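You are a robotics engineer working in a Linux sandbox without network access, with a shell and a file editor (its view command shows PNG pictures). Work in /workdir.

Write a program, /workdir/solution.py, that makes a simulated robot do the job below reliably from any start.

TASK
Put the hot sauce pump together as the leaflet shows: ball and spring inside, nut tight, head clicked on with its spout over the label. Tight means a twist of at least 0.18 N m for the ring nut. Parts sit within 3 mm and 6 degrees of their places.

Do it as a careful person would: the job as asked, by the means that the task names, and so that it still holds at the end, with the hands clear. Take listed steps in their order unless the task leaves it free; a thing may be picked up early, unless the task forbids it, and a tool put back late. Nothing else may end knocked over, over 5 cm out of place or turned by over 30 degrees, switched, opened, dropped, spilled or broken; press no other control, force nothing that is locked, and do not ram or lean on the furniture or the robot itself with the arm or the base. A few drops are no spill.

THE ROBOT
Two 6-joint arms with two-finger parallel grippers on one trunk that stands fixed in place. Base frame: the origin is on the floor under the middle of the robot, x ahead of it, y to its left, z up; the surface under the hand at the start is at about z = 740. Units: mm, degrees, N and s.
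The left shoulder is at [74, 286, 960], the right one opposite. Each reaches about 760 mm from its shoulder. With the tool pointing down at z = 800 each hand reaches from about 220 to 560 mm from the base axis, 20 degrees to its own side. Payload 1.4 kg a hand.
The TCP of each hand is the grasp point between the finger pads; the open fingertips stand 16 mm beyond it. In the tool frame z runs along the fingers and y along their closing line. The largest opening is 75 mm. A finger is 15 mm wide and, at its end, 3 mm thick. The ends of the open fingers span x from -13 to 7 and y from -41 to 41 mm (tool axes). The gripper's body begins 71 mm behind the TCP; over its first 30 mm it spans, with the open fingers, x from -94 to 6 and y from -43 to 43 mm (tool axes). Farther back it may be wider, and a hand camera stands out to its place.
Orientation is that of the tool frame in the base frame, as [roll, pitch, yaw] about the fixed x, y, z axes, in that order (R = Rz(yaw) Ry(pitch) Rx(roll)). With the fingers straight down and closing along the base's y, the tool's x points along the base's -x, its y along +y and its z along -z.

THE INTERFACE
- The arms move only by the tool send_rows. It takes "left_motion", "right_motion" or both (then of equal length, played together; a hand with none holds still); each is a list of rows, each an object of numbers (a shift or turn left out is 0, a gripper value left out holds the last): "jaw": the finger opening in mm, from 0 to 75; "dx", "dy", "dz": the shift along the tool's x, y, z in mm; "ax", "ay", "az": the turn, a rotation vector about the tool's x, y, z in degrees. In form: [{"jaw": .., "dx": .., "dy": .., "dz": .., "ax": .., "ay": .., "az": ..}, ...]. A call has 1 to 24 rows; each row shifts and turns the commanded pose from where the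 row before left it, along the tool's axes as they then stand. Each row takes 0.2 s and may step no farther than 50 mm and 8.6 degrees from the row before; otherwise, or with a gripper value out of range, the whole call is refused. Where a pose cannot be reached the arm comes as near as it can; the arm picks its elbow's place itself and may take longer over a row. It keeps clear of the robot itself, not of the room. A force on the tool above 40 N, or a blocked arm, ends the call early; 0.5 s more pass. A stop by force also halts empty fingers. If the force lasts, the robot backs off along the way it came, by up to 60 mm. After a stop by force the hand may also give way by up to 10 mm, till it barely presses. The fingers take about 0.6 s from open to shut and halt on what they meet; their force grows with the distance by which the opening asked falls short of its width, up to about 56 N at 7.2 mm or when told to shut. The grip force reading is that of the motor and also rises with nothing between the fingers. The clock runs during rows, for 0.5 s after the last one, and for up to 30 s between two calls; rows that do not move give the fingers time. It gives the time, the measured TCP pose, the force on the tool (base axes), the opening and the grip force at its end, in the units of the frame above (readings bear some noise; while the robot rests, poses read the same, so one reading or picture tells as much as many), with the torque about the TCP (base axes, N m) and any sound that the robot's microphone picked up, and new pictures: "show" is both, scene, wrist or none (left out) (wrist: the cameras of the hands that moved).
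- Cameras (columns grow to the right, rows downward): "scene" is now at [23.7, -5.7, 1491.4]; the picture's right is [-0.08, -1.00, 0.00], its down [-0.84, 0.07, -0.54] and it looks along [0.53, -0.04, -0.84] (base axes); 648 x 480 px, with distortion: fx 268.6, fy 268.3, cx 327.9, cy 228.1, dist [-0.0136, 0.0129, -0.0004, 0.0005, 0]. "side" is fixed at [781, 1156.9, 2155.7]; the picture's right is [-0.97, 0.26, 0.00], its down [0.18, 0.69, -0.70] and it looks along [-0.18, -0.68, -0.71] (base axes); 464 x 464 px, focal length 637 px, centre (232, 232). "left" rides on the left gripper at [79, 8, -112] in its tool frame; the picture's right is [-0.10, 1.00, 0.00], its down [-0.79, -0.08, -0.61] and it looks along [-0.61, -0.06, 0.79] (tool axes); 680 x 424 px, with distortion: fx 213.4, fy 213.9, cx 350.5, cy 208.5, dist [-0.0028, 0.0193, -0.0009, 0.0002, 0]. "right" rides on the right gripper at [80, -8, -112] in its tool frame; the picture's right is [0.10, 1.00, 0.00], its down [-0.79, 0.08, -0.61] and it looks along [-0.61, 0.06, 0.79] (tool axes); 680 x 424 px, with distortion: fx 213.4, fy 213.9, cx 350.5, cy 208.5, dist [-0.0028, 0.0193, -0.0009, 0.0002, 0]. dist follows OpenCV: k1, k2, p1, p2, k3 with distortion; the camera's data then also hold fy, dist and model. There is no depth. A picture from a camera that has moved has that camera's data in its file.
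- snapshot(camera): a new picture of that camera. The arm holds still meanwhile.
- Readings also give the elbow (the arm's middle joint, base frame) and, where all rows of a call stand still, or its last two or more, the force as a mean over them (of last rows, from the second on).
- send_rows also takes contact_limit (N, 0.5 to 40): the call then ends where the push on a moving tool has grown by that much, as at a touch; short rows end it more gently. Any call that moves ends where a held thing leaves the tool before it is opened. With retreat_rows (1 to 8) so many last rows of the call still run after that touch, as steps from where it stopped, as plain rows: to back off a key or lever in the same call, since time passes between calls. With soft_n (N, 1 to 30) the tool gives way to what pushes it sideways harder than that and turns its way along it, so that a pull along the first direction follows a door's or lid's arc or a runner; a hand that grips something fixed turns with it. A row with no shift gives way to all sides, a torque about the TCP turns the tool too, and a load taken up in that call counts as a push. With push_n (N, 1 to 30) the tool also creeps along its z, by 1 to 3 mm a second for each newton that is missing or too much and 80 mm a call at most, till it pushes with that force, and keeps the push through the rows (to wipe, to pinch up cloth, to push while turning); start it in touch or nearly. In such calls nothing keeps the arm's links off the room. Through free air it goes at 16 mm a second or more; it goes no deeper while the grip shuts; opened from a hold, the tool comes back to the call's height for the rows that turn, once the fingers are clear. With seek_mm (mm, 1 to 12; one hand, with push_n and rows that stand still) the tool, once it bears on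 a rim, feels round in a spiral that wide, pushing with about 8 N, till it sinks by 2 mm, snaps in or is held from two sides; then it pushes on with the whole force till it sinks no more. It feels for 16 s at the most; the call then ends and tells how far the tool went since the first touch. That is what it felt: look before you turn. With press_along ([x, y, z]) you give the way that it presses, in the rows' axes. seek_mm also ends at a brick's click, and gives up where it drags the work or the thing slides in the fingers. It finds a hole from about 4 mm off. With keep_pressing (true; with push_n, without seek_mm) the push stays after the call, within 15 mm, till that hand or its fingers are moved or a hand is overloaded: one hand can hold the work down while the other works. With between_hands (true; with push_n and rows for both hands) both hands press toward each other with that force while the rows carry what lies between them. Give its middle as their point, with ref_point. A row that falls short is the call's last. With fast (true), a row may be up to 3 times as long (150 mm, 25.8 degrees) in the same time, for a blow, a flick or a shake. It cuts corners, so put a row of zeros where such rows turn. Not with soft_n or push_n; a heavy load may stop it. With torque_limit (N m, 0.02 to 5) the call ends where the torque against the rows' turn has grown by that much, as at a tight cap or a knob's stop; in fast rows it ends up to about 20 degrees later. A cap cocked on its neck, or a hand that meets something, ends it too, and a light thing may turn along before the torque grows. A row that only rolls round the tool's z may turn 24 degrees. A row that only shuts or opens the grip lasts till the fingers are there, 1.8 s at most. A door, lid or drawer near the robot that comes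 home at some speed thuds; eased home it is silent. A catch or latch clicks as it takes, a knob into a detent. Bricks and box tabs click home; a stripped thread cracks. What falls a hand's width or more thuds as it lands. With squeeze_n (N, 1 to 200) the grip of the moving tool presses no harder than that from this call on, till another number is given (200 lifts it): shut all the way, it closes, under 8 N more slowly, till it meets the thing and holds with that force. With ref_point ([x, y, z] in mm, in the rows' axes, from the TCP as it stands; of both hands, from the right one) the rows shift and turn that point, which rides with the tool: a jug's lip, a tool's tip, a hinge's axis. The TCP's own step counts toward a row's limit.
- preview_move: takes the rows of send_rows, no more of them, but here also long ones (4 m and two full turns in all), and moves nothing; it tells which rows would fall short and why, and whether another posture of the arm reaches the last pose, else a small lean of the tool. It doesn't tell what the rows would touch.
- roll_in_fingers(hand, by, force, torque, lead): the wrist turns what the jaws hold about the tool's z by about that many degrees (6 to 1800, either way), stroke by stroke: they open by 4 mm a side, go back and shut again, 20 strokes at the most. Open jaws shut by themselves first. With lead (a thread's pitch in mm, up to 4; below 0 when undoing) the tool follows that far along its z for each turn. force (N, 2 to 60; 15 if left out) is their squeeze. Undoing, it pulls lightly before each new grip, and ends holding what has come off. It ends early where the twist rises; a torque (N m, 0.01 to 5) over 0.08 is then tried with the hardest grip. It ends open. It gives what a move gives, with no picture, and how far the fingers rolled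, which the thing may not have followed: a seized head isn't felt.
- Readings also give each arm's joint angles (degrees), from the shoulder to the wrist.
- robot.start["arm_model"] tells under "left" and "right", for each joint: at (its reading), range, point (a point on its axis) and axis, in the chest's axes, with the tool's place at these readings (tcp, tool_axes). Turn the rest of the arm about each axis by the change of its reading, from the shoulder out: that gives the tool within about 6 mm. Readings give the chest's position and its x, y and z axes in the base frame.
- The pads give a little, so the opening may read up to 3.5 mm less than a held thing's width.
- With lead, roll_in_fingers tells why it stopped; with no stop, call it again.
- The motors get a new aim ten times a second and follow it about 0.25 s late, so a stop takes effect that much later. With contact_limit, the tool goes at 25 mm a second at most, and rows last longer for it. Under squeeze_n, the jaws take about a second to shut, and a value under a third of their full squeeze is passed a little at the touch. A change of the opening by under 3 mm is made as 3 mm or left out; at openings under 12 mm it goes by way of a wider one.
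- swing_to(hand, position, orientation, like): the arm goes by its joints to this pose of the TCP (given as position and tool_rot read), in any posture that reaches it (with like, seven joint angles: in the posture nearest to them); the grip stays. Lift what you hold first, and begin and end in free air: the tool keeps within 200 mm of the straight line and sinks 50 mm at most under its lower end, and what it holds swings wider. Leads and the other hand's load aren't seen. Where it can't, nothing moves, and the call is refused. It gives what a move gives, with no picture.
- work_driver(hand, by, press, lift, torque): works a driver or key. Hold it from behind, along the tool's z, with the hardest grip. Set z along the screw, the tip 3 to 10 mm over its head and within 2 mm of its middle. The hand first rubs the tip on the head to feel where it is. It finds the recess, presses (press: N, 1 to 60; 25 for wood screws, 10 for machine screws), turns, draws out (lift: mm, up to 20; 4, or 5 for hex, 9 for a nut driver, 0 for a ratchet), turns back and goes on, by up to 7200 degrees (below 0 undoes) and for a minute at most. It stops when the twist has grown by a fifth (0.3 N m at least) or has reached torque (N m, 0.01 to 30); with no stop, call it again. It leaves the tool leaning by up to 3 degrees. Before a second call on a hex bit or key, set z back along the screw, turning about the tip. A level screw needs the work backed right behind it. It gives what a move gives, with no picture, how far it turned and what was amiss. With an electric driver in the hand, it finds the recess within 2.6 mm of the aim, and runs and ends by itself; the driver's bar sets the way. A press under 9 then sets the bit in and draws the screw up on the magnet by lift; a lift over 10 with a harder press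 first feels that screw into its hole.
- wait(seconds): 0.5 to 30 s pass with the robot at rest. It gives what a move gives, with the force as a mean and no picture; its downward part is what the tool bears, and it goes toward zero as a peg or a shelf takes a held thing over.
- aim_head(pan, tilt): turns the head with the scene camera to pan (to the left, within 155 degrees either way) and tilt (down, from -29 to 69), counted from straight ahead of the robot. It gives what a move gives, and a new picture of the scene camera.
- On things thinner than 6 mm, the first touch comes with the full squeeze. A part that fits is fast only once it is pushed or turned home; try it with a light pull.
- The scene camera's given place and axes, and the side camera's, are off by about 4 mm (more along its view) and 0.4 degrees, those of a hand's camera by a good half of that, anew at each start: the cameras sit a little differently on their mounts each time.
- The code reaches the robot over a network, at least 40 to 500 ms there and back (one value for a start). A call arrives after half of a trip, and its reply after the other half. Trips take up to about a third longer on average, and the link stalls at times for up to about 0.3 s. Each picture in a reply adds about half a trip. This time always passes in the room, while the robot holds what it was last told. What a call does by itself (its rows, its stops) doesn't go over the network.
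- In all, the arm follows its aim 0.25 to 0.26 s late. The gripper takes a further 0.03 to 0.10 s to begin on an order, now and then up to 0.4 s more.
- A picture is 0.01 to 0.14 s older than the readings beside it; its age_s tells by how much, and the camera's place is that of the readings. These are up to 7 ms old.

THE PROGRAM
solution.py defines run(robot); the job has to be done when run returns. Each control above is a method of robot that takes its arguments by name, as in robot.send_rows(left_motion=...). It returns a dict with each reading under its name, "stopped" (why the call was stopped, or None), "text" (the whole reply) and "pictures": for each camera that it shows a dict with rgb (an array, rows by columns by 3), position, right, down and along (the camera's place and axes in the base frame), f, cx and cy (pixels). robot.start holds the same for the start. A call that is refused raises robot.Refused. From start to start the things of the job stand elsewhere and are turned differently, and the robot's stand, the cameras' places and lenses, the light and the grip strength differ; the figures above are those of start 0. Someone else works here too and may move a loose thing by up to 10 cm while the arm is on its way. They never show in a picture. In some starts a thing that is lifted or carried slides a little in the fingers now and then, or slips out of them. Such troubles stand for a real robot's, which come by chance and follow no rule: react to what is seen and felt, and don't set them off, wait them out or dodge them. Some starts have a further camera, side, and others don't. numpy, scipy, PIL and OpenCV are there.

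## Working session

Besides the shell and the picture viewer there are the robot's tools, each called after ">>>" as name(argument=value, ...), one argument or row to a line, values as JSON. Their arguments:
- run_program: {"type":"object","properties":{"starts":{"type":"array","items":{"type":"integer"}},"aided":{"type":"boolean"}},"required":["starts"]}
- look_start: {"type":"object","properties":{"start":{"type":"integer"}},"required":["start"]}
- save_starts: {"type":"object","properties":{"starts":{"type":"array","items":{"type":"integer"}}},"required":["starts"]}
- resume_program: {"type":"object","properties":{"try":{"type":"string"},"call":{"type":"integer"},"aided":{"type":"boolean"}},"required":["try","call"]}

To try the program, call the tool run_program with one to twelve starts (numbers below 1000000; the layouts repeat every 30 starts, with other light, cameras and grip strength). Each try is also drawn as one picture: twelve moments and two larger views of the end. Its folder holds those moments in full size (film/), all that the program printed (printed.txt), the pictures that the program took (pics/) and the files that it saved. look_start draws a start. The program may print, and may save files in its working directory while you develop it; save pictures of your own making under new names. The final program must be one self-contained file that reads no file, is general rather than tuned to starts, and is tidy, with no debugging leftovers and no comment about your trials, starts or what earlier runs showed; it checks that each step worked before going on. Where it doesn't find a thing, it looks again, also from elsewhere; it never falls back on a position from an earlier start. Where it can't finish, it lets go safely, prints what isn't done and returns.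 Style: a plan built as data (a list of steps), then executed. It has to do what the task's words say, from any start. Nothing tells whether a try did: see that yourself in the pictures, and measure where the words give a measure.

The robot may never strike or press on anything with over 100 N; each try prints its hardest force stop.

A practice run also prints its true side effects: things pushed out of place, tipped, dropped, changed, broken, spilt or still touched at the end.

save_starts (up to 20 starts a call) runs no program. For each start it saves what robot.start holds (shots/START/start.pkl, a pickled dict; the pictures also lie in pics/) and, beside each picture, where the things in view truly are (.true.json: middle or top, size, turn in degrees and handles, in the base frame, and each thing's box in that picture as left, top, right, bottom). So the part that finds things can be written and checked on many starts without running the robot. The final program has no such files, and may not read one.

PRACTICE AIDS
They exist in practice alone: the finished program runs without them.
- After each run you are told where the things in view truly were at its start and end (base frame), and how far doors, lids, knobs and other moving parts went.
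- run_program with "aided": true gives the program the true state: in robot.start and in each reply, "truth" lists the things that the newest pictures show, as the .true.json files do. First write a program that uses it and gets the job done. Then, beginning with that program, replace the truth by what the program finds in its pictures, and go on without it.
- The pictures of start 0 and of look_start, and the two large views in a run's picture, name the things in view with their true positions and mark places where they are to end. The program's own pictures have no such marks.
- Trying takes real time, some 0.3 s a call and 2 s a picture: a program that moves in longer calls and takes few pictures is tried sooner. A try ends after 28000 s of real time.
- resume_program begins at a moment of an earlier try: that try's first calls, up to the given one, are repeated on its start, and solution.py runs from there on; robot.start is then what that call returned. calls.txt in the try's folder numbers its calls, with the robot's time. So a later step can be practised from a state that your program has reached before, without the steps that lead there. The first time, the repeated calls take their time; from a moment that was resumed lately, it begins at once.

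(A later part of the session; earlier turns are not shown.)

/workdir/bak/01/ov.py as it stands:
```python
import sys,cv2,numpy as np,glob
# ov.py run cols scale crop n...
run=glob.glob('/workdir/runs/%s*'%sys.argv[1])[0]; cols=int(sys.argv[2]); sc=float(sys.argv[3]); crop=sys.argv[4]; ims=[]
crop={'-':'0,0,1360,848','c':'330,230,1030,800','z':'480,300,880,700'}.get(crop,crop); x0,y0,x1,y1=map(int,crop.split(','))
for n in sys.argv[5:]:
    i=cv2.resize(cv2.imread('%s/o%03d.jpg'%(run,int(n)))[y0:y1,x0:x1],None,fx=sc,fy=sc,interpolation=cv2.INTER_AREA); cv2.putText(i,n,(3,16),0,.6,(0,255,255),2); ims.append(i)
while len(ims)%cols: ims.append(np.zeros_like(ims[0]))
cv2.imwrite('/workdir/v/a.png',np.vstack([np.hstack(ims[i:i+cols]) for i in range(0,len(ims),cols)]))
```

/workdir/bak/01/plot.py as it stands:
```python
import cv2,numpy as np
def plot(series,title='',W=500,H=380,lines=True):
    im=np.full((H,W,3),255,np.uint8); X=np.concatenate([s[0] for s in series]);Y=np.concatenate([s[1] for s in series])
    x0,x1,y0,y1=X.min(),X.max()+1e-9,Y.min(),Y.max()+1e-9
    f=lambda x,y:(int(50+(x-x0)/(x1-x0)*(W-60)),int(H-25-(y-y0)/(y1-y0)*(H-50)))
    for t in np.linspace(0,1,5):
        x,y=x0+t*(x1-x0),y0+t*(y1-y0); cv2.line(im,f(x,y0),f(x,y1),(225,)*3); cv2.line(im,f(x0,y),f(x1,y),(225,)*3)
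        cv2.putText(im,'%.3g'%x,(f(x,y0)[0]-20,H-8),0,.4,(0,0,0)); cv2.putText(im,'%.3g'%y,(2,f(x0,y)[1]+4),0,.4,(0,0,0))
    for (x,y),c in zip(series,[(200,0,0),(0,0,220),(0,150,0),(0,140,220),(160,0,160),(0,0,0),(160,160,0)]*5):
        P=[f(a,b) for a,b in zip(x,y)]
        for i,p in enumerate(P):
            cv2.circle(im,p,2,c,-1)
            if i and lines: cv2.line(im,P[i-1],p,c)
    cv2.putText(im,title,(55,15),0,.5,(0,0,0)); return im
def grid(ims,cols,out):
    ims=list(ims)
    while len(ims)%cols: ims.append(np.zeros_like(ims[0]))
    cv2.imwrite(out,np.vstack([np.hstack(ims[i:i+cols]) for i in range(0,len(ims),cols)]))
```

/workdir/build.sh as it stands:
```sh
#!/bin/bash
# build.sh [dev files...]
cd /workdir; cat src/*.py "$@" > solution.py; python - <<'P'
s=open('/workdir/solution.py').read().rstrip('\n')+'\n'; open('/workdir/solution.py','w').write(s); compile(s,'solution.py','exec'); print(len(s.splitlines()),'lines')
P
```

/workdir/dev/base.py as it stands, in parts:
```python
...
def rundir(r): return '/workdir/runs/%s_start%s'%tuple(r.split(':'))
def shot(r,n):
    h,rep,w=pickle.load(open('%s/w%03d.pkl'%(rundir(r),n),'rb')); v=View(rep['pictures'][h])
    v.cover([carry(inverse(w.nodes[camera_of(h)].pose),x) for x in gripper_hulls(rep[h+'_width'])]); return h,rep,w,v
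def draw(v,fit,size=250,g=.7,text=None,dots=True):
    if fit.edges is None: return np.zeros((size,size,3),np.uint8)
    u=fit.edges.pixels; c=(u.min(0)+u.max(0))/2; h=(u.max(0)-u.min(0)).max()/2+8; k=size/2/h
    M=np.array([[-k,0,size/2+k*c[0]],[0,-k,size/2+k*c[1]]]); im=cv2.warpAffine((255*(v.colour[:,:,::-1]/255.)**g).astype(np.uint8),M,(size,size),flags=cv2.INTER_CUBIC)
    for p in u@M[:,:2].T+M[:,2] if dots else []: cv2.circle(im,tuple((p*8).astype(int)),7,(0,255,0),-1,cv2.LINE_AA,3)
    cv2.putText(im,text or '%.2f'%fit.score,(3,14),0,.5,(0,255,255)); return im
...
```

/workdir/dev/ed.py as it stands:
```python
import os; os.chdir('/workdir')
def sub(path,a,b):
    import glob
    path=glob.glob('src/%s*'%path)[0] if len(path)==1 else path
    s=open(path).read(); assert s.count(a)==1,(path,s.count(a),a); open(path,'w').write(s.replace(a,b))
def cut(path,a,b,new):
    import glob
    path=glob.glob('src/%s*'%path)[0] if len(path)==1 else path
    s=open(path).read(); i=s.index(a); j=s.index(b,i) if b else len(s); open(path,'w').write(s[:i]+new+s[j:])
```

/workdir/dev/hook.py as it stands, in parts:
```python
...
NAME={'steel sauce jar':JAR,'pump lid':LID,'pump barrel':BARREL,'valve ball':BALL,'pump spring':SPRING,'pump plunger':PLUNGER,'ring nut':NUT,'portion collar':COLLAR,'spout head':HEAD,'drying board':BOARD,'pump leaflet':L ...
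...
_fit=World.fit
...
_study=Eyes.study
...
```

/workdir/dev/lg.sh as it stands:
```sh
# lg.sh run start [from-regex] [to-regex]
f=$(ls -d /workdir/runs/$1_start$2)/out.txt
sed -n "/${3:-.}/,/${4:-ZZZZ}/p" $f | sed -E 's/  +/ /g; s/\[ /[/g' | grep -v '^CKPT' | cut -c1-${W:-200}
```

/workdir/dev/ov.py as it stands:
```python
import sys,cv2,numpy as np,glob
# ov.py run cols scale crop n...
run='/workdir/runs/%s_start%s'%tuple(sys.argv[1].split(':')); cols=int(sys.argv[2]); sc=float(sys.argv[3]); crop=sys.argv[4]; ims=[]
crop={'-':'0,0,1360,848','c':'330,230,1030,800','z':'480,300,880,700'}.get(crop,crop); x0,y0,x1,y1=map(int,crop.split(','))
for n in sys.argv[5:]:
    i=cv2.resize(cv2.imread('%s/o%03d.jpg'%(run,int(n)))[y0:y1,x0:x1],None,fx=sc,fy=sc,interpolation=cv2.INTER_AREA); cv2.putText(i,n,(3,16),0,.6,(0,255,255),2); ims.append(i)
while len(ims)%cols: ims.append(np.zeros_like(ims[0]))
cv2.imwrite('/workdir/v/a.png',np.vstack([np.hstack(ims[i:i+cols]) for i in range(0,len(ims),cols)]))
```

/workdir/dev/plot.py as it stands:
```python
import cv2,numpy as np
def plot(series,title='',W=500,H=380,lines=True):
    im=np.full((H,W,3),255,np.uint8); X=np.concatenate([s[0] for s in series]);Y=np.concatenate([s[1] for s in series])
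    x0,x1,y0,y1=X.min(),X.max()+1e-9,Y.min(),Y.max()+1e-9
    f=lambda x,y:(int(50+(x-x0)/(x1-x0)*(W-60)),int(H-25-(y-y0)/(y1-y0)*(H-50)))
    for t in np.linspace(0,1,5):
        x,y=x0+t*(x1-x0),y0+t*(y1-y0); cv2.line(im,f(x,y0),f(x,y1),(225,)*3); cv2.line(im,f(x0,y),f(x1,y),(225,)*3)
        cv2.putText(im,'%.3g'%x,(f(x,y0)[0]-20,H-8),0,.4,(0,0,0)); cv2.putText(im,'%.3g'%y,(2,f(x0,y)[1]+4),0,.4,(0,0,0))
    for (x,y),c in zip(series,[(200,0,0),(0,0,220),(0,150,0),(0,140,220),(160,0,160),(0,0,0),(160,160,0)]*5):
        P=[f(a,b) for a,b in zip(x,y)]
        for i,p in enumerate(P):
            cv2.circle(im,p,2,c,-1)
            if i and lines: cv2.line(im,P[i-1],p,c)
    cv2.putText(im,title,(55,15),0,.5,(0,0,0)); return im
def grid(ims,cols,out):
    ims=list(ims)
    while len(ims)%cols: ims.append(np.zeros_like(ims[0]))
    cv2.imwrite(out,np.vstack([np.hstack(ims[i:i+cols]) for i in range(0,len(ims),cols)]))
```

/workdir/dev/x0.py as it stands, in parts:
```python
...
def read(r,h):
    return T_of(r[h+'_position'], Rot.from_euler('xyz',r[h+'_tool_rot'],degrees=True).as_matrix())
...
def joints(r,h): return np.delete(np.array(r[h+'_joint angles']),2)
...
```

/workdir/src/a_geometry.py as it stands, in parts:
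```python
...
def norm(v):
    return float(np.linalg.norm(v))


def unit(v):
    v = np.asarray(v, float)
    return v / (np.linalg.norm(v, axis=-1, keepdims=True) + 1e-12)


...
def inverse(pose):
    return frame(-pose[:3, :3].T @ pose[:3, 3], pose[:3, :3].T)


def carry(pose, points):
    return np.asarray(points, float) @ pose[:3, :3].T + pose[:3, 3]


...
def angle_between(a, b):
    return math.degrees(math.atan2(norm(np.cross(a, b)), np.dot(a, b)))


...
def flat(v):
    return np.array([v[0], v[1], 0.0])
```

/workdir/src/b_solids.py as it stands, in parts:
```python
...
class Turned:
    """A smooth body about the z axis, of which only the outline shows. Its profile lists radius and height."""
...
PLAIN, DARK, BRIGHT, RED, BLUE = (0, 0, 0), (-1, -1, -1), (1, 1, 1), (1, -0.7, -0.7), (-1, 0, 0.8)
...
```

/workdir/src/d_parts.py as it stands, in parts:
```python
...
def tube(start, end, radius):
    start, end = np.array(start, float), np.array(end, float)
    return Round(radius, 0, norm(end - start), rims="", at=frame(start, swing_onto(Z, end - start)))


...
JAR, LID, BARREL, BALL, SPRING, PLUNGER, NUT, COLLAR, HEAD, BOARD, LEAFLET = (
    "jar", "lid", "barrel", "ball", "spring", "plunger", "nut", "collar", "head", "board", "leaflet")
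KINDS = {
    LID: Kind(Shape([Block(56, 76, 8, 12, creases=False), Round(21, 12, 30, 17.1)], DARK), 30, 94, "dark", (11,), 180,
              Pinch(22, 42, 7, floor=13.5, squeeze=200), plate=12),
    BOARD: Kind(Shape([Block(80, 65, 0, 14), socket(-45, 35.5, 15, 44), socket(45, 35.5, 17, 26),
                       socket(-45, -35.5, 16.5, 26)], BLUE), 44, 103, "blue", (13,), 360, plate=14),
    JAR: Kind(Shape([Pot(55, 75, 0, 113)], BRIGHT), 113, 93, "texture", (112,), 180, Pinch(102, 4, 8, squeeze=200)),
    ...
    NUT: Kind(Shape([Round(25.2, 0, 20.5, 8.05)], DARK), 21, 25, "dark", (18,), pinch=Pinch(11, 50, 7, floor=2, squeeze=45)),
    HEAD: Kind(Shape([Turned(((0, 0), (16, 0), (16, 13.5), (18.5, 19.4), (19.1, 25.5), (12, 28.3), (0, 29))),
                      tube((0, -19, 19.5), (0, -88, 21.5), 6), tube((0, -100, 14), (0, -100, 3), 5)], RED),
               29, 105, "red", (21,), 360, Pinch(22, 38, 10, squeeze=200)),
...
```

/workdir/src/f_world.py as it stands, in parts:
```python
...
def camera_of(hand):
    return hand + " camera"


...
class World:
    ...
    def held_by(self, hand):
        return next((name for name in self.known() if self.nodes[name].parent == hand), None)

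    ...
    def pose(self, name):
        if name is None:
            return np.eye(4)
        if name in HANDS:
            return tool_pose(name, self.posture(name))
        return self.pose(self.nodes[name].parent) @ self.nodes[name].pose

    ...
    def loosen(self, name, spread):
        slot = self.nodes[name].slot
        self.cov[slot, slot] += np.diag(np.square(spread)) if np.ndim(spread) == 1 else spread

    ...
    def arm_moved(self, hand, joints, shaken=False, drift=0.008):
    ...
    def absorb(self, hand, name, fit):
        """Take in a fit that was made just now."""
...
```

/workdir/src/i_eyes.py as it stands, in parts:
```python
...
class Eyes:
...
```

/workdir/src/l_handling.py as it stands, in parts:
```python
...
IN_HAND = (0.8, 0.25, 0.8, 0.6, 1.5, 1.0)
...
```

```bash
cd /workdir; cp -r src bak/06 2>/dev/null; ls bak; head -20 dev/base.py; python dev/hd.py head 027:41 027:62 027:67 026:31 026:33 026:40 026:42 2>&1 | tail -8; python - <<'E'
exec(open('/workdir/dev/ed.py').read())
sub('d',"""Turned(((0, 0), (16, 0), (16, 13.5), (18.5, 19.4), (19.1, 25.5), (12, 28.3), (0, 29))),
                      tube((0, -19, 19.5), (0, -88, 21.5), 6), tube((0, -100, 14), (0, -100, 3), 5)], RED),""",
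"""Turned(((0, 0), (16.05, 0), (16, 13), (18.85, 20.2), (18.8, 26.4), (12, 28.3), (0, 29))),
                      tube((0, -19, 19), (0, -86, 19), 5.9), tube((0, -98.25, 12), (0, -98.25, 0), 5.9)], RED),""")
E
./build.sh dev/hook.py dev/d1.py; python dev/hd.py head 027:41 027:62 027:67 026:31 026:33 026:40 026:42 2>&1 | tail -8
```

```text
01
02
03
04
05
06
import sys,glob,pickle,time,os
sys.path.insert(0,'/workdir/dev')
_ns=globals()
for _f in sorted(glob.glob('/workdir/src/*.py'))+['/workdir/dev/hook.py']: exec(compile(open(_f).read(),_f,'exec'),_ns)
from plot import grid,plot
def rundir(r): return '/workdir/runs/%s_start%s'%tuple(r.split(':'))
def shot(r,n):
    h,rep,w=pickle.load(open('%s/w%03d.pkl'%(rundir(r),n),'rb')); v=View(rep['pictures'][h])
    v.cover([carry(inverse(w.nodes[camera_of(h)].pose),x) for x in gripper_hulls(rep[h+'_width'])]); return h,rep,w,v
def draw(v,fit,size=250,g=.7,text=None,dots=True):
    if fit.edges is None: return np.zeros((size,size,3),np.uint8)
    u=fit.edges.pixels; c=(u.min(0)+u.max(0))/2; h=(u.max(0)-u.min(0)).max()/2+8; k=size/2/h
    M=np.array([[-k,0,size/2+k*c[0]],[0,-k,size/2+k*c[1]]]); im=cv2.warpAffine((255*(v.colour[:,:,::-1]/255.)**g).astype(np.uint8),M,(size,size),flags=cv2.INTER_CUBIC)
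    for p in u@M[:,:2].T+M[:,2] if dots else []: cv2.circle(im,tuple((p*8).astype(int)),7,(0,255,0),-1,cv2.LINE_AA,3)
    cv2.putText(im,text or '%.2f'%fit.score,(3,14),0,.5,(0,255,255)); return im
def survey_of(s):
    f=sorted(glob.glob('/workdir/runs/*_start%d/survey.pkl'%s))[0]; log,fr,tr=pickle.load(open(f,'rb')); return log,tr
027:41 l 6 filter -5.1 free -4.8 score 0.82 tilt 0.7 true 1.0 elev 36 spout -6 width 36.4 sd 0.9 f [213.4 213.9] knee 2.2
027:62 l 5 filter -0.7 free -0.5 score 0.76 tilt 1.1 true 1.0 elev 47 spout -42 width 37.0 sd 0.9 f [213.4 213.9] knee 3.0
027:67 l 6 filter 1.0 free 0.8 score 0.73 tilt 1.6 true 2.0 elev 46 spout -154 width 36.8 sd 0.9 f [213.4 213.9] knee 3.1
026:31 l 5 filter 0.3 free -0.9 score 0.72 tilt 1.8 true 2.0 elev 59 spout 150 width 36.4 sd 0.9 f [213.4 213.9] knee 2.2
026:33 l 6 filter 3.7 free 8.4 score 0.83 tilt 2.2 true 2.2 elev 38 spout -155 width 36.9 sd 0.9 f [213.4 213.9] knee 2.3
026:40 r 5 filter 1.1 free 2.6 score 0.75 tilt 3.7 true 1.4 elev 68 spout 158 width 36.4 sd 0.9 f [213.4 213.9] knee 3.3
026:42 l 6 filter 5.2 free 5.3 score 0.81 tilt 1.1 true 2.2 elev 39 spout -156 width 37.0 sd 0.9 f [213.4 213.9] knee 2.2
2513 lines
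027:41 l 6 filter -5.1 free -1.7 score 0.84 tilt 0.5 true 1.0 elev 36 spout -6 width 36.4 sd 0.9 f [213.4 213.9] knee 2.2
027:62 l 5 filter -0.7 free 2.2 score 0.76 tilt 1.8 true 1.0 elev 47 spout -42 width 37.0 sd 0.9 f [213.4 213.9] knee 3.0
027:67 l 6 filter 1.1 free -0.9 score 0.74 tilt 2.7 true 2.0 elev 46 spout -154 width 36.8 sd 0.9 f [213.4 213.9] knee 3.1
026:31 l 5 filter 0.3 free -1.9 score 0.74 tilt 2.6 true 2.0 elev 59 spout 150 width 36.4 sd 0.9 f [213.4 213.9] knee 2.2
026:33 l 6 filter 3.6 free 6.3 score 0.85 tilt 2.4 true 2.2 elev 38 spout -155 width 36.9 sd 0.9 f [213.4 213.9] knee 2.3
026:40 r 5 filter 1.1 free 2.6 score 0.77 tilt 3.0 true 1.4 elev 68 spout 158 width 36.4 sd 0.9 f [213.4 213.9] knee 3.3
026:42 l 6 filter 5.6 free 1.8 score 0.84 tilt 2.7 true 2.2 elev 39 spout -156 width 37.0 sd 0.9 f [213.4 213.9] knee 2.2
```

```bash
cd /workdir; W=190 bash dev/lg.sh 027 59 '===== bring' | grep -v 'shifted' | head -150
```

```text
===== bring the jar within reach
 [26 70s] jar path [[716.2813266980684, 10.98597136423761], [716.2813266980684, 70.98597136423761], [281.28132669806837, 70.98597136423761]] ['lid', 'head', 'barrel', 'ball']
 [26 70s] relay lid left 18.96949928404254 [400. 330.] 29.999999999999993
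 pic 17 l lid 0.61 board 0.48 jar 0.65 barrel 0.55 ball 0.44
 pic 18 l lid 0.58 board 0.47 jar 0.67 barrel 0.65 ball 0.58
 pic 19 l lid 0.58 board 0.45 jar 0.66 ball 0.48
 [34 96s] pick miss [-1.66 0.14 -2.25]
 pic 20 l lid 0.58 board 0.46 jar 0.60 ball 0.47
 [35 100s] pick miss [-1.19 2.05 -1.52]
 [37 104s] grip 41.0 58.6
 pic 21 l lid 0.65 board 0.46 jar 0.64
 after pick lid [612, 184] z[764, 797] yaw2.0 tilt1
 pic 22 l lid 0.72 head 0.66 collar 0.61 barrel 0.54
 pic 23 l lid 0.63 head 0.67 collar 0.60 barrel 0.48
 pic 24 l lid 0.65 head 0.64 collar 0.62 barrel 0.49
 [43 126s] set down [0.01 0.52 3.07 0.76 0.15 -0.31]
 pic 25 l lid 0.62 head 0.62 collar 0.60 barrel 0.45
 [44 130s] set down [0.9 0.18 1.32 0.46 -0.27 -0.05]
 pic 26 l lid 0.62 head 0.70 collar 0.74 barrel 0.56
 after set_down lid [409, 322] z[740, 770] yaw29.0 tilt0
 [47 137s] jar path [[719.1927361158131, 5.272810872589338], [719.1927361158131, 65.27281087258933], [299.1927361158131, 65.27281087258933]] ['head', 'barrel', 'ball']
 [47 137s] relay head left 16.21850633020733 [340. 210.] 20.0
 pic 27 l lid 0.59 head 0.72 barrel 0.32 spring 0.38
 pic 28 l lid 0.57 head 0.73 barrel 0.22 spring 0.47
 pic 29 l lid 0.63 head 0.67 barrel 0.31 spring 0.38
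 [53 156s] pick miss [-3.3 -2.52 -1.15]
 pic 30 l lid 0.66 head 0.67 barrel 0.26 spring 0.42
 [54 161s] pick miss [-1.03 -2.07 -0.8 ]
 [56 164s] grip 36.4 59.0
 pic 31 l lid 0.55 head 0.75 collar 0.70 spring 0.41
 after pick head [370, 201] z[772, 805] yaw-133.0 tilt2
 pic 32 l lid 0.59 head 0.75 collar 0.69
 pic 33 l lid 0.60 head 0.62 collar 0.79
 pic 34 l lid 0.59 head 0.66 collar 0.80
 [62 182s] set down [0.8 -0.31 0.4 -0.09 -0.04 -0.07]
 pic 35 l lid 0.59 head 0.70 barrel 0.41
 after set_down head [329, 240] z[740, 769] yaw-150.0 tilt0
 [65 189s] jar path [[718.6606645678303, 6.2915701636967585], [718.6606645678303, 66.29157016369676], [298.6606645678303, 66.29157016369676]] ['barrel', 'ball']
 [65 189s] relay barrel left 13.289458435980148 [280. -90.] 9.999999999999998
 pic 36 l collar 0.84 barrel 0.74 ball 0.65
 pic 37 l collar 0.86 barrel 0.71 spring 0.43 ball 0.56
 pic 38 l collar 0.84 barrel 0.64 spring 0.44 ball 0.57
 [71 209s] pick miss [0.36 0.84 0.09]
 [73 213s] grip 37.1 34.8
 pic 39 l collar 0.85 barrel 0.57 ball 0.62
 after pick barrel [477, 174] z[770, 875] yaw28.0 tilt1
 pic 40 l board 0.50 barrel 0.59 spring 0.46
 pic 41 l board 0.50 barrel 0.60 spring 0.47
 pic 42 l board 0.50 barrel 0.61 spring 0.44
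 [79 233s] set down [-1.17 1.03 3.28 0.25 0.06 -0.05]
 pic 43 l board 0.50 barrel 0.60 spring 0.50
 [80 236s] set down [-1.33 0.76 3.35 0.07 -0.07 -0.06]
 pic 44 l board 0.52 barrel 0.70 spring 0.41
 after set_down barrel [286, -92] z[740, 844] yaw-15.0 tilt0
 [83 243s] jar path [[718.5070409252012, 6.0248819653617645], [718.5070409252012, 66.02488196536177], [298.5070409252012, 66.02488196536177]] ['ball']
 [83 243s] relay ball left 30.28058069226376 [340. -300.] 50.0
 pic 45 l board 0.49 jar 0.56 ball 0.40
 pic 46 l board 0.63 jar 0.61 ball 0.57
 pic 47 l board 0.58 jar 0.57 ball 0.60
 [90 266s] pick miss [1.86 -5.24 0.84]
 pic 48 l board 0.58 jar 0.59 ball 0.60
 [91 271s] pick miss [1.7 -4.44 0.95]
 pic 49 l board 0.57 jar 0.56 ball 0.51
 [92 276s] pick miss [-1.16 -4.75 0.75]
 pic 50 l board 0.60 jar 0.60 ball 0.59
 [93 280s] pick miss [0.76 -4.59 0.8 ]
 pic 51 l board 0.60 jar 0.58 ball 0.52
 [94 284s] pick miss [-0.84 -4.42 1.14]
 pic 52 l board 0.56 jar 0.58 ball 0.58
 [95 289s] pick miss [-1.27 -4.37 1.04]
 [97 294s] grip 0.0 45.5
 !! TROUBLE the fingers did not close on the ball @ close_on < pick < relay < fetch_jar < carry_out
 after pick ball [798, 30] z[736, 758] yaw-63.0 tilt85
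bring the jar within reach: the fingers did not close on the ball
 recover; truth: lid [409, 322] z[740, 770] yaw29.0 tilt0 | jar [719, -1] z[740, 853] yaw6.0 tilt0 | nut [609, -277] z[740, 761] yaw68.0 tilt0 | head [329, 240] z[740, 769] yaw-150.0 tilt0 |
 pic 53 l board 0.62 jar 0.64 ball 0.06
 [102 303s] jar path [[714.8518134465895, 8.404383421399809], [714.8518134465895, 68.40438342139981], [294.8518134465895, 68.40438342139981]] ['ball']
 [102 303s] relay ball left 31.137435572703694 [340. -300.] 50.0
 pic 54 l board 0.49 jar 0.54 ball 0.09
 pic 55 l board 0.60 jar 0.63 ball 0.08
 pic 56 l board 0.52 jar 0.39 ball 0.04
 !! TROUBLE the ball is not where it was @ give_lost < expect < close_on < pick < relay
 after pick ball [798, 30] z[736, 758] yaw-63.0 tilt85
bring the jar within reach: the ball is not where it was
 recover; truth: lid [409, 322] z[740, 770] yaw29.0 tilt0 | jar [719, -1] z[740, 853] yaw6.0 tilt0 | nut [609, -277] z[740, 761] yaw68.0 tilt0 | head [329, 240] z[740, 769] yaw-150.0 tilt0 |
 pic 57 l board 0.42 jar 0.39
 [112 325s] jar path [[714.4438791480214, 7.300964465939159], [714.4438791480214, 67.30096446593916], [294.44387914802144, 67.30096446593916]] []
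 [112 325s] drag left 15.634523766011343 [13.59 73.5 104.17] 65.0 [714.44 67.3 ]
 pic 58 l jar 0.56
 pic 59 l jar 0.49
 pic 60 l jar 0.47
 [118 343s] pick miss [-7.67 -0.72 -0.43]
 pic 61 l jar 0.49
 [119 348s] pick miss [1.73 1.7 0.42]
 [121 351s] grip 4.0 58.9
 [122 354s] dragged [-0.31 15.82 -0.18 0.15 1.2 1.01] [0.07 6. 2. ] [4.3, -10.6, -3.1]
 [123 356s] dragged [-2.31 9.07 0.2 -0.33 1.03 0.71] [0.01 9.16 2. ] [3.5, -12.4, -1.8]
 STOPPED send_rows stopped in row 4 (left hand): the arm was blocked; the commanded pose is now the measured one
 !! TROUBLE the left arm stopped: stopped in row 4 (left hand): the arm was blocked; the commanded pose is now the measured one @ play < ease < drag_jar < fetch_jar < carry_out
 after drag_jar jar [718, 40] z[740, 853] yaw5.0 tilt0
bring the jar within reach: the left arm stopped: stopped in row 4 (left hand): the arm was blocked; the commanded pose is now the measured one
 recover; truth: lid [409, 322] z[740, 770] yaw29.0 tilt0 | jar [718, 40] z[740, 853] yaw5.0 tilt0 | nut [609, -277] z[740, 761] yaw68.0 tilt0 | head [329, 240] z[740, 769] yaw-150.0 tilt0 |
 pic 62 l jar 0.57
 [129 368s] jar path [[712.596190605341, 51.780202183573394], [712.596190605341, 66.7802021835734], [292.596190605341, 66.7802021835734]] []
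 [129 368s] drag left 24.093420540524505 [-7.32 73.5 105.5 ] 55.0 [397.6 63.03]
 pic 63 l jar 0.42
 pic 64 l jar 0.44
 pic 65 l jar 0.56
 [135 384s] pick miss [-4.44 4.5 -0.44]
 pic 66 l jar 0.00
 [136 388s] pick miss [-8.48 -0.88 -3.08]
 !! TROUBLE the jar is not where it was @ give_lost < close_on < drag_jar < fetch_jar < carry_out
 after drag_jar jar [718, 40] z[740, 853] yaw5.0 tilt0
bring the jar within reach: the jar is not where it was
 recover; truth: lid [409, 322] z[740, 770] yaw29.0 tilt0 | jar [718, 40] z[740, 853] yaw5.0 tilt0 | nut [609, -277] z[740, 761] yaw68.0 tilt0 | head [329, 240] z[740, 769] yaw-150.0 tilt0 |
 pic 67 l 
 pic 68 l lid 0.62 collar 0.84
 pic 69 l board 0.53
 pic 70 l board 0.55 plunger 0.66 spring 0.58
 pic 71 r board 0.69 nut 0.81
 pic 72 r lid 0.75 head 0.88 collar 0.74
 [148 422s] found jar [(713 51 739 m0.26 s0.36), (715 60 740 m0.20 s0.15), (829 0 740 m0.18 s0.15), (715 87 740 m0.18 s0.12)]
 pic 73 l board 0.53
 pic 74 l board 0.53 plunger 0.68 spring 0.59
 pic 75 l board 0.52 spring 0.55
 pic 76 r board 0.68 nut 0.83
 [157 454s] found jar [(714 52 739 m0.27 s0.48), (743 40 739 m0.19 s0.21)]
 [157 454s] label vote 0.2827395088248039
 [157 454s] jar path [[714.9480687999426, 53.16325000658825], [714.9480687999426, 68.16325000658824], [294.9480687999426, 68.16325000658824]] []
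 [157 454s] drag left 24.127355963317566 [3.38 73.5 105.5 ] 55.0 [399.95 64.41]
 pic 77 l jar 0.35
 pic 78 l jar 0.00
 pic 79 l jar 0.44
 pic 80 l jar 0.32
 pic 81 l jar 0.35
 pic 82 l jar 0.36
 !! TROUBLE the jar is not where it was @ give_lost < expect < close_on < drag_jar < fetch_jar
 after drag_jar jar [718, 40] z[740, 853] yaw5.0 tilt0
bring the jar within reach: the jar is not where it was
 recover; truth: lid [409, 322] z[740, 770] yaw29.0 tilt0 | jar [718, 40] z[740, 853] yaw5.0 tilt0 | nut [609, -277] z[740, 761] yaw68.0 tilt0 | head [329, 240] z[740, 769] yaw-150.0 tilt0 |
 pic 83 l 
 pic 84 l lid 0.62 collar 0.84
 pic 85 l board 0.51
 pic 86 l board 0.55 plunger 0.66 spring 0.55
 pic 87 r board 0.70 nut 0.82
 pic 88 r lid 0.74 head 0.86 collar 0.72
 [180 523s] found jar [(713 51 739 m0.25 s0.49), (790 -99 740 m0.18 s0.19), (715 60 740 m0.20 s0.16), (715 87 740 m0.18 s0.11)]
 pic 89 l board 0.54
 pic 90 l board 0.55 plunger 0.65 spring 0.58
 pic 91 l board 0.52 barrel 0.48 spring 0.57
```

```bash
cd /workdir; cat > dev/rp.py <<'E'
# rp.py part run:start... : replay the pictures of the pick before the insertion with the present code; error along the ray
exec(open('/workdir/dev/base.py').read())
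import types
part=sys.argv[1]
def load(run,n): return pickle.load(open('%s/w%03d.pkl'%(rundir(run),n),'rb'))
base_doubt=World.doubt
def with_doubt(div):
    def d(self,name,pose):
        x=base_doubt(self,name,pose)
        if name==part and div and self.nodes[name].parent is None:
            r=unit(pose[:3,3]); x[:3,:3]+=np.outer(r,r)*(norm(pose[:3,3])/div)**2
        return x
    World.doubt=d
for run in sys.argv[2:]:
    N=len(glob.glob(rundir(run)+'/w*.pkl')); first=None; errs=[]
    for n in range(20,N):
        h,rep,w=load(run,n)
        if w.held_by(h)!=part or w.nodes[JAR].parent!=LID: continue
        tr={NAME.get(t['name']):t for t in rep.get('truth',[])}
        if part not in tr or LID not in tr or norm(flat(w.pose(part)[:3,3]-w.pose(LID)[:3,3]))>20: continue
        if first is None: first=n
        if n>first+4: break
        h,rep,w,v=shot(run,n); f=_fit(w,v,h,LID)
        if f.score<.6: continue
        w.absorb(h,LID,f); k=KINDS[part]; loc=k.height/2*Z+(-42.5*Y if part==HEAD else 0)
        t=w.pose(LID)[:3,3]+np.r_[np.array(tr[part]['centre'][:2])-tr[LID]['centre'][:2],np.mean(tr[part]['foot_top_z'])-845]
        true_mid=t-w.pose(part)[:3,:3]@(loc-k.height/2*Z)
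        errs.append(carry(inverse(w.pose(h)),true_mid))
    if not errs: continue
    true_mid=np.mean(errs,0); m=first
    while load(run,m)[2].held_by(h)==part: m-=1
    s=m
    while s>m-8:
        hh,rep,w=load(run,s-1)
        if hh!=h or norm(carry(inverse(w.pose(h)),w.pose(part)[:3,3]))>90: break
        s-=1
    out=[]
    for div in (0,60,25,8):
        with_doubt(div); w=load(run,s)[2]
        for n in range(s,m+1):
            hh,rep,w0=load(run,n)
            if n>s: w.arm_moved(h,w0.joints[h],True)
            e=Eyes.__new__(Eyes); e.world=w; e.finger_fits={h:9}; e.open_view={}; e.ignored={LEAFLET}|({JAR} if w.nodes[JAR].parent else set())|{x for x in (BALL,SPRING,PLUNGER,NUT,COLLAR) if w.nodes[x].parent in KINDS}
            e.rig=types.SimpleNamespace(reply=rep,width=lambda hand:rep[hand+'_width']); _study(e,h)
        mid=carry(inverse(w.pose(h))@w.pose(part),k.height/2*Z); ray=unit(mid-w.nodes[camera_of(h)].pose[:3,3])
        out.append('%5.1f'%(ray@(mid-true_mid)))
    wf=load(run,first)[2]; mid=carry(wf.nodes[part].pose,k.height/2*Z)
    print(run,'pics',s,m,'logged %5.1f'%(ray@(mid-true_mid)),'replays',*out,'lean %.0f'%angle_between(wf.pose(h)[:3,2],-Z),list(e.scores))
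E
python dev/rp.py head 027:41 027:62 027:67 026:31 026:33 026:40 026:42 027:46 2>&1 | tail -12
```

```text
027:41 pics 171 173 logged  -5.1 replays  -3.0  -2.8  -2.7  -2.7 lean 19 ['head']
027:62 pics 156 159 logged  -0.7 replays   0.5   0.3   0.2   0.2 lean 9 ['lid', 'head']
027:67 pics 187 189 logged   1.3 replays   0.5   2.0   2.5   2.6 lean 9 ['head']
026:31 pics 203 211 logged  -0.7 replays 234.4 235.0 235.6 235.9 lean 0 ['head']
026:33 pics 138 140 logged   3.5 replays   6.7   5.2   3.8   3.3 lean 19 ['head']
026:40 pics 184 188 logged   1.1 replays   2.3   3.6   5.0   5.2 lean 10 ['head']
026:42 pics 189 193 logged   5.7 replays   2.7   2.6   2.2   2.0 lean 19 ['head']
027:46 pics 144 146 logged  -4.1 replays  -3.2  -5.1  -5.9  -6.2 lean 0 ['head']
```

```bash
cd /workdir; python dev/ov.py 027:59 3 0.45 - 58 61 63 65 66 77 78 79 82
```

```text
(no output)
```

View /workdir/v/a.png

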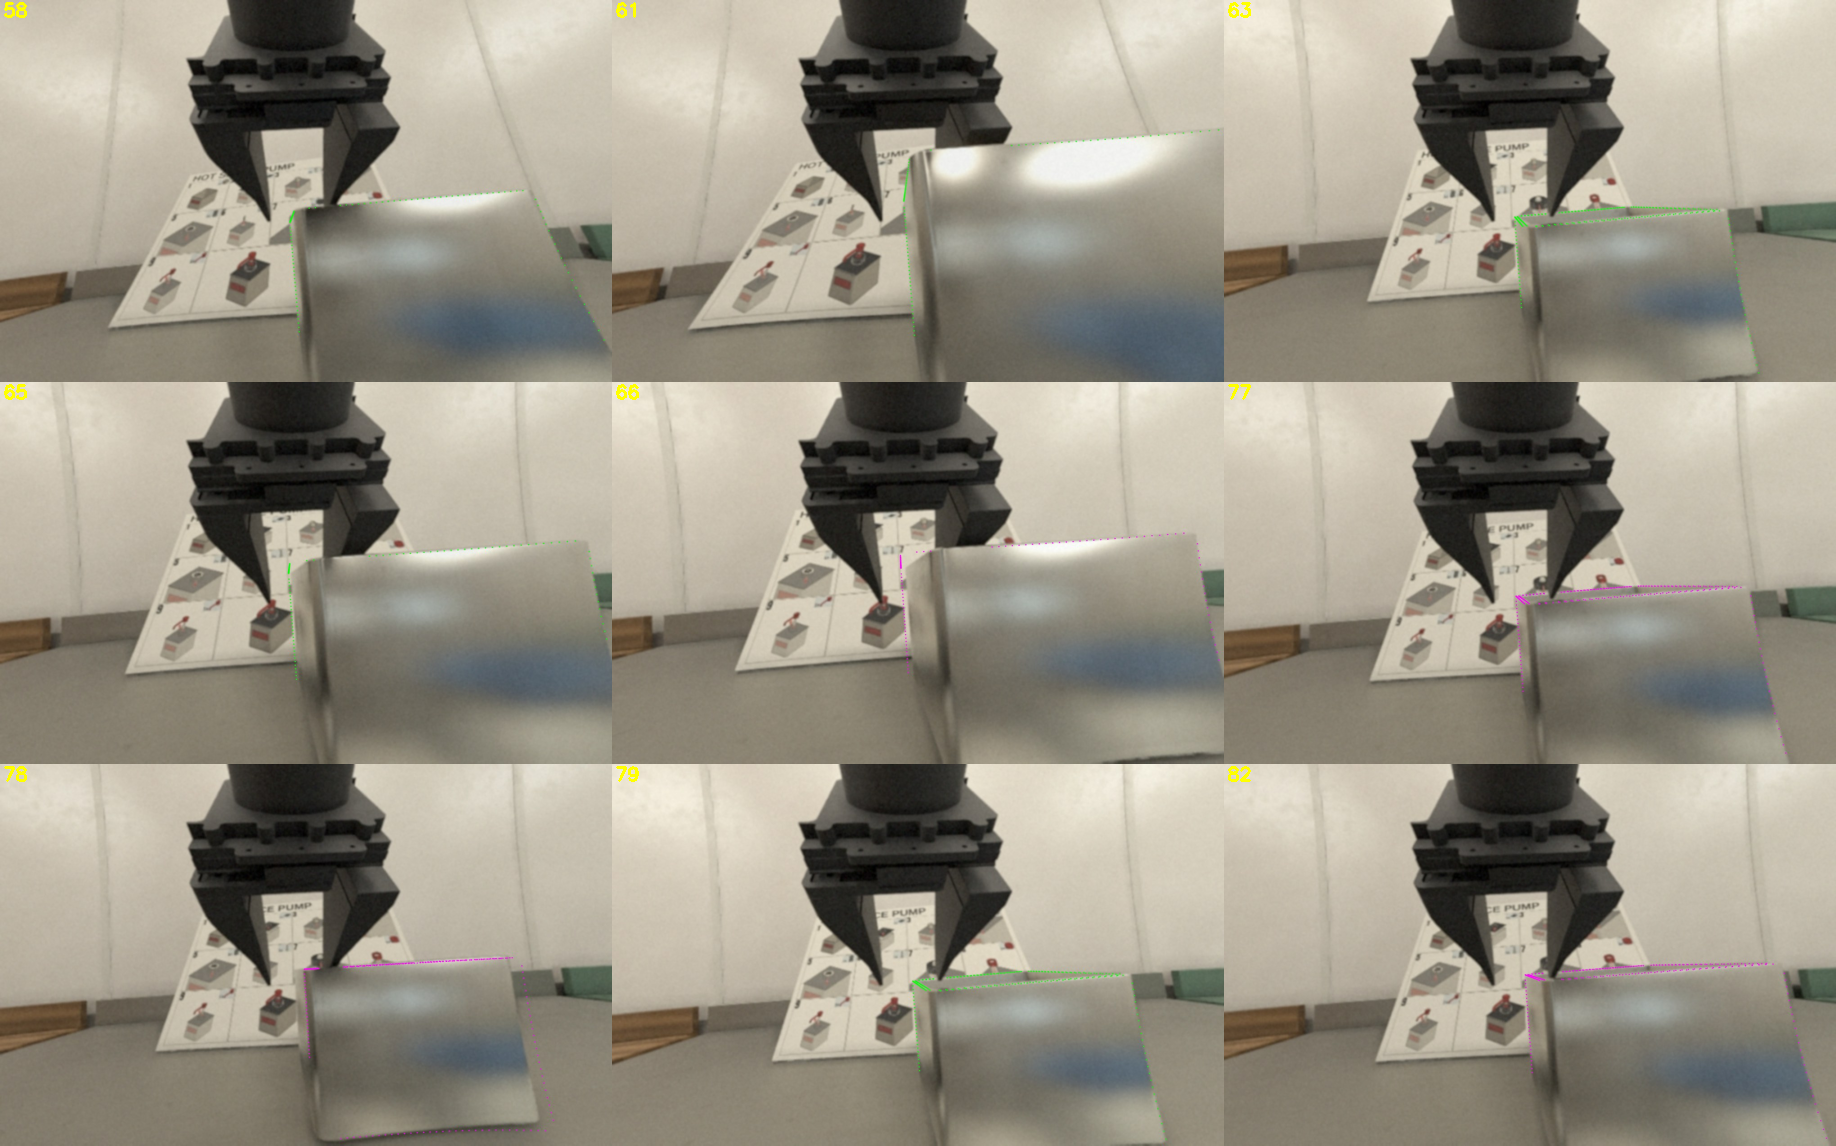

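```bash
cd /workdir; grep -h 'shifted' runs/02[4-7]_start*/out.txt | sed -E 's/  +/ /g; s/\[ /[/g' | grep -E 'head|nut|collar|plunger|barrel' | cut -c1-90 | sort | awk '{printf "%s\n",$0}' | head -80; for p in head nut collar plunger barrel spring lid; do echo -n "$p "; grep -h -B1 'brought' runs/027_start*/out.txt | grep -o "$p 0\.[0-9]*" | awk '{print $2}' | sort -n | awk '{a[NR]=$1} END{print NR,a[int(NR*.05)+1],a[int(NR*.25)+1],a[int(NR*.5)+1],a[int(NR*.9)+1]}'; done
```

```text
 shifted barrel 0.00->0.53 [-0.81 0.4 -2.63 -0.79 0.41 -0.98]
 shifted barrel 0.00->0.63 [0.67 0.97 5.94 -1.19 -0.67 0.8 ]
 shifted barrel 0.08->0.55 [-6.13 2.09 1.74 -0.22 -0.81 -0.16]
 shifted barrel 0.12->0.61 [7.21 3.58 6.51 -0.57 0.76 -0.11]
 shifted barrel 0.17->0.76 [5.19 0.69 1.46 -0.89 0.55 -0.84]
 shifted barrel 0.19->0.68 [4.21 3.58 5.58 -0.71 0.21 0.1 ]
 shifted barrel 0.21->0.75 [-4.15 3.34 4.45 -0.34 -0.04 -0.14]
 shifted barrel 0.24->0.72 [-2.41 4.79 -2.73 0.73 0.75 -1.9 ]
 shifted barrel 0.32->0.66 [0.09 2.84 6.29 -0.37 0.35 0.09]
 shifted barrel 0.41->0.67 [-1.85 0.14 -3.4 0.53 -0.25 4.67]
 shifted barrel 0.41->0.68 [5.28 0.97 1.6 0.02 2.37 -1.64]
 shifted barrel 0.43->0.62 [0.44 -0.77 1.86 0.1 0.04 -0.7 ]
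 shifted barrel 0.48->0.56 [-8.6 1.43 5.4 -0.15 -3.28 2.47]
 shifted barrel 0.51->0.61 [4.83 2.63 2.02 -0. 0.95 -0.79]
 shifted barrel 0.56->0.64 [-4.75 3.59 3.49 -0.03 -0.02 0.03]
 shifted barrel 0.56->0.64 [0.54 0.08 10.53 -0.01 -0.05 0.05]
 shifted barrel 0.67->0.75 [4.12 1.5 7.27 -0.13 0.51 -1. ]
 shifted collar 0.00->0.55 [-1.06 0.94 0.74 10.13 -2.02 -3.06]
 shifted collar 0.46->0.57 [-0.67 -1.8 -2.25 -0.18 0.14 0.05]
 shifted collar 0.52->0.60 [-1.51 1.01 1.53 0.03 0.01 0.01]
 shifted collar 0.52->0.61 [-0.01 0. -0.05 -0.01 -0.01 0. ]
 shifted collar 0.53->0.75 [0.11 0.13 1.18 0.04 -0.2 0.12]
 shifted collar 0.54->0.62 [-1.51 1.31 5.47 0.34 0. -0.01]
 shifted collar 0.63->0.80 [2.45 -0.75 -2.34 -0.09 -0.04 -0.03]
 shifted head 0.00->0.53 [0.11 2.65 -5.52 -15.32 -0.04 -2.11]
 shifted head 0.00->0.79 [0.91 3.73 8.86 -3.12 1.46 0.75]
 shifted head 0.00->0.81 [-1.65 -15.08 -3.36 1.22 -1.2 0.66]
 shifted head 0.00->0.85 [-2.59 -3.32 2.61 -0.69 -2.53 0.86]
 shifted head 0.00->0.90 [-7.83 -3.12 -1.22 -0.51 -2.99 0.97]
 shifted head 0.15->0.57 [9.34 -11.36 -2.57 0.6 1.43 -0.8 ]
 shifted head 0.19->0.81 [-13.88 -14.82 -0.47 1.02 -0.63 0.06]
 shifted head 0.53->0.81 [5.64 -1.54 3.49 -0.2 -1.64 1.67]
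 shifted head 0.67->0.76 [0.17 -2.26 9.97 14.46 5.2 -8. ]
 shifted head 0.68->0.76 [2.93 0.33 2.2 -0.27 -2.42 1.48]
 shifted head 0.76->0.90 [7.05 0.87 8.66 0.25 0.71 -0.99]
 shifted nut 0.00->0.63 [-0.83 -7.84 -8.11 0.64 0.44 -0.45]
 shifted nut 0.44->0.52 [-1.17 -0.14 1.48 -0. -0.2 -0.19]
 shifted nut 0.65->0.72 [-0.77 0.45 0.61 -0.06 0.05 -0.14]
 shifted plunger 0.44->0.53 [-0.85 7.58 -9.3 -7.67 -0.75 -1.63]
 shifted plunger 0.44->0.58 [0.91 -13.03 -17.74 26.2 3.11 -0.04]
 shifted plunger 0.55->0.64 [-0.31 0.4 0.46 -0.4 0.38 -0.99]
 shifted plunger 0.56->0.74 [3.04 8.8 9.33 -0.01 -0.01 0.01]
 shifted plunger 0.58->0.68 [-2.6 -8.37 -7.79 0.01 -0.01 -0.05]
 shifted plunger 0.58->0.73 [0.56 -13.75 -14.56 27.92 3.29 -0.51]
 shifted plunger 0.67->0.76 [-0.83 0.13 1.29 -0.16 -0.25 1.18]
head 215 0.40 0.51 0.73 0.80
nut 26 0.45 0.52 0.64 0.73
collar 59 0.53 0.58 0.73 0.80
plunger 29 0.45 0.58 0.66 0.74
barrel 118 0.08 0.68 0.76 0.85
spring 15 0.61 0.65 0.66 0.68
lid 335 0.55 0.66 0.76 0.98
```

```bash
cd /workdir; W=150 bash dev/lg.sh 027 46 '===== click' '===== take' | head -90
```

```text
===== click the head on
 [317 1200s] fit head left 24.60309912470028 0.0
 pic 144 l head 0.76
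 pic 145 l head 0.74
 pic 146 l head 0.73
 [326 1230s] pick miss [-0.02 -1.53 -1.38]
 [328 1233s] grip 36.2 59.7
 pic 147 l head 0.78
 after pick head [500, 201] z[775, 804] yaw88.0 tilt0
 pic 148 l lid 0.74 head 0.60
 pic 149 l lid 0.73 head 0.52
 [334 1257s] brought 106 [-0.98 -1.19 -2.31 0.28 0.28 -0.23]
 pic 150 l lid 0.67 head 0.65
 [335 1262s] brought 86 [-1.58 0.13 -1.78 0.22 0.27 0.15]
 pic 151 l lid 0.67 head 0.62
 [336 1267s] brought 86 [-1.02 -0.23 -0.67 0.16 0.21 -0.01]
 pic 152 l lid 0.72 head 0.61
 [337 1271s] brought 86 [-0.16 0.31 -0.79 0.06 0.17 -0. ]
 pic 153 l lid 0.71 head 0.62
 [338 1276s] brought 73 [2.03 -1.04 6.48 -0.51 -1.07 -0.31]
 pic 154 l lid 0.70 head 0.44
 [340 1284s] brought 106 [-0.5 -0.5 -0.05 -0.07 0.02 -0.07]
 shifted head 0.00->0.53 [0.11 2.65 -5.52 -15.32 -0.04 -2.11]
 pic 155 l lid 0.72 head 0.53
 pic 156 l lid 0.91 head 0.44
 [344 1295s] brought 106 [-1.11 0.95 -1.73 0.11 0.38 -0.03]
 pic 157 l lid 0.88 head 0.38
 [345 1300s] brought 86 [-0.56 0.83 -1.25 0.15 0.11 0.05]
 pic 158 l lid 0.89 head 0.40
 [346 1305s] brought 86 [-0.13 -0.31 1.09 -0.01 -0.03 0.06]
 pic 159 l lid 0.88 head 0.44
 [347 1309s] brought 73 [2. -0.73 9.63 -0.67 -1.47 -0.28]
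 pic 160 l lid 0.90 head 0.41
 pic 161 l lid 0.88 head 0.43
 [351 1334s] brought 73 [2.88 -0.6 9.3 -0.27 -1.47 -0.11]
 pic 162 l lid 0.91 head 0.48
 [353 1342s] brought 106 [-0.92 0.09 -0.76 0.06 0.18 0.01]
 pic 163 l lid 0.90 head 0.50
 pic 164 l lid 0.91 head 0.51
 [357 1353s] brought 106 [-1. -0.83 -2.76 0.19 0.41 -0.15]
 pic 165 l lid 0.88 head 0.41
 [358 1358s] brought 86 [-1.03 0.68 -0.66 -0.01 0.25 0.25]
 pic 166 l lid 0.88 head 0.42
 [359 1363s] brought 86 [-0.68 0.06 0.76 -0.16 0. 0.01]
 pic 167 l lid 0.88 head 0.42
 [360 1367s] brought 86 [-0.14 -0.29 0.11 0.06 0.07 0.12]
 pic 168 l lid 0.88 head 0.47
 [361 1372s] brought 73 [2.6 -0.78 9.72 -0.41 -1.51 -0.07]
 pic 169 l lid 0.89 head 0.44
 pic 170 l lid 0.89 head 0.41
 [365 1397s] brought 73 [2.64 -0.37 9.29 -0.34 -1.45 -0.14]
 pic 171 l lid 0.91 head 0.41
 [367 1405s] brought 106 [-0.06 -0.14 1.43 -0.26 0.02 -0.09]
 pic 172 l lid 0.61 head 0.59
 pic 173 l lid 0.90 head 0.43
 [371 1417s] brought 106 [-0.01 0.71 -3.05 0.47 0.53 0.1 ]
 pic 174 l lid 0.89 head 0.42
 [372 1422s] brought 86 [-0.66 0.47 0.96 -0.19 -0.15 0.13]
 pic 175 l lid 0.88 head 0.43
 [373 1427s] brought 86 [-1.27 -0.47 -0.5 0.09 0.03 -0.04]
 pic 176 l lid 0.89 head 0.40
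 [374 1431s] brought 86 [-0.32 1. 0.52 -0.13 0.02 0.27]
 pic 177 l lid 0.88 head 0.42
 [375 1436s] brought 86 [-0.66 0.31 -0.78 0.15 0.05 0. ]
 pic 178 l lid 0.87 head 0.47
 [376 1441s] brought 73 [2.92 -0.34 10.5 -0.57 -1.29 -0.01]
 pic 179 l lid 0.89 head 0.45
 pic 180 l lid 0.89 head 0.46
 [380 1466s] brought 73 [3.34 -0.63 9.72 -0.49 -1.49 -0.09]
 pic 181 l lid 0.91 head 0.42
 [382 1474s] brought 106 [1.07 -0.06 -0.64 0.07 0.12 0. ]
 pic 182 l lid 0.59 board 0.66 head 0.60
 pic 183 l lid 0.91 head 0.50
 [386 1486s] brought 106 [-1.28 1.4 -3.29 0.3 0.38 0.11]
 pic 184 l lid 0.88 head 0.43
 [387 1491s] brought 86 [-0.44 0.84 -0.76 -0.05 0.08 0.23]
 pic 185 l lid 0.90 head 0.47
 [388 1495s] brought 86 [-0.63 -0.89 1.5 -0.15 -0.08 -0.04]
 pic 186 l lid 0.87 head 0.41
 [389 1500s] brought 86 [-0.35 0.44 -0.95 0.04 0.05 0.03]
 pic 187 l lid 0.87 head 0.47
 [390 1505s] brought 73 [2.45 -0.55 10.2 -0.61 -1.27 -0.09]
 pic 188 l lid 0.90 head 0.45
 pic 189 l lid 0.88 head 0.46
 [394 1530s] brought 73 [3.17 -0.41 9.83 -0.24 -1.49 -0.12]
 pic 190 l lid 0.91 head 0.41
 [396 1537s] brought 106 [0.56 -0.02 1.14 -0.24 -0.08 0.2 ]
 !! TROUBLE the head does not go in @ insert < install < fit < carry_out < carry_out < run
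click the head on: the head does not go in
 recover; truth: lid [307, 45] z[845, 875] yaw-132.0 tilt0 | jar [306, 45] z[740, 853] yaw-132.0 tilt0 | nut [307, 45] z[861, 882] yaw-176.0 tilt0 | h
```

```bash
cd /workdir; python - <<'E'
exec(open('/workdir/dev/base.py').read())
ims=[]
for n in (147,148,152,154,155,164,172,190):
    h,rep,w,v=shot('027:46',n); t={NAME.get(t['name']):t for t in rep['truth']}.get(HEAD)
    w0=shot('027:46',148)[2]; w.nodes[HEAD].pose=w0.nodes[HEAD].pose; s=w.nodes[HEAD].slot; w.cov[s,:]=0; w.cov[:,s]=0; w.loosen(HEAD,IN_HAND)
    f=_fit(w,v,h,HEAD); print(n,t['tilt'],t['foot_top_z'],'%.2f'%f.score,f.surprise); ims.append(draw(v,f,420))
grid(ims,4,'v/a.png') if 0 else cv2.imwrite('v/a.png',np.vstack([np.hstack(ims[:4]),np.hstack(ims[4:])]))
E
```

```text
147 0 [775.0, 804.0] 0.00 0.0
148 0 [949.0, 979.0] 0.58 4.151610500454932
152 2 [925.0, 957.0] 0.60 3.721254295028028
154 2 [946.0, 978.0] 0.61 3.6571186070720385
155 2 [944.0, 975.0] 0.63 3.8874366511698257
164 17 [920.0, 977.0] 0.63 3.4514865272030737
172 16 [922.0, 979.0] 0.67 3.4086079747053635
190 17 [922.0, 981.0] 0.44 5.99298843512028
```

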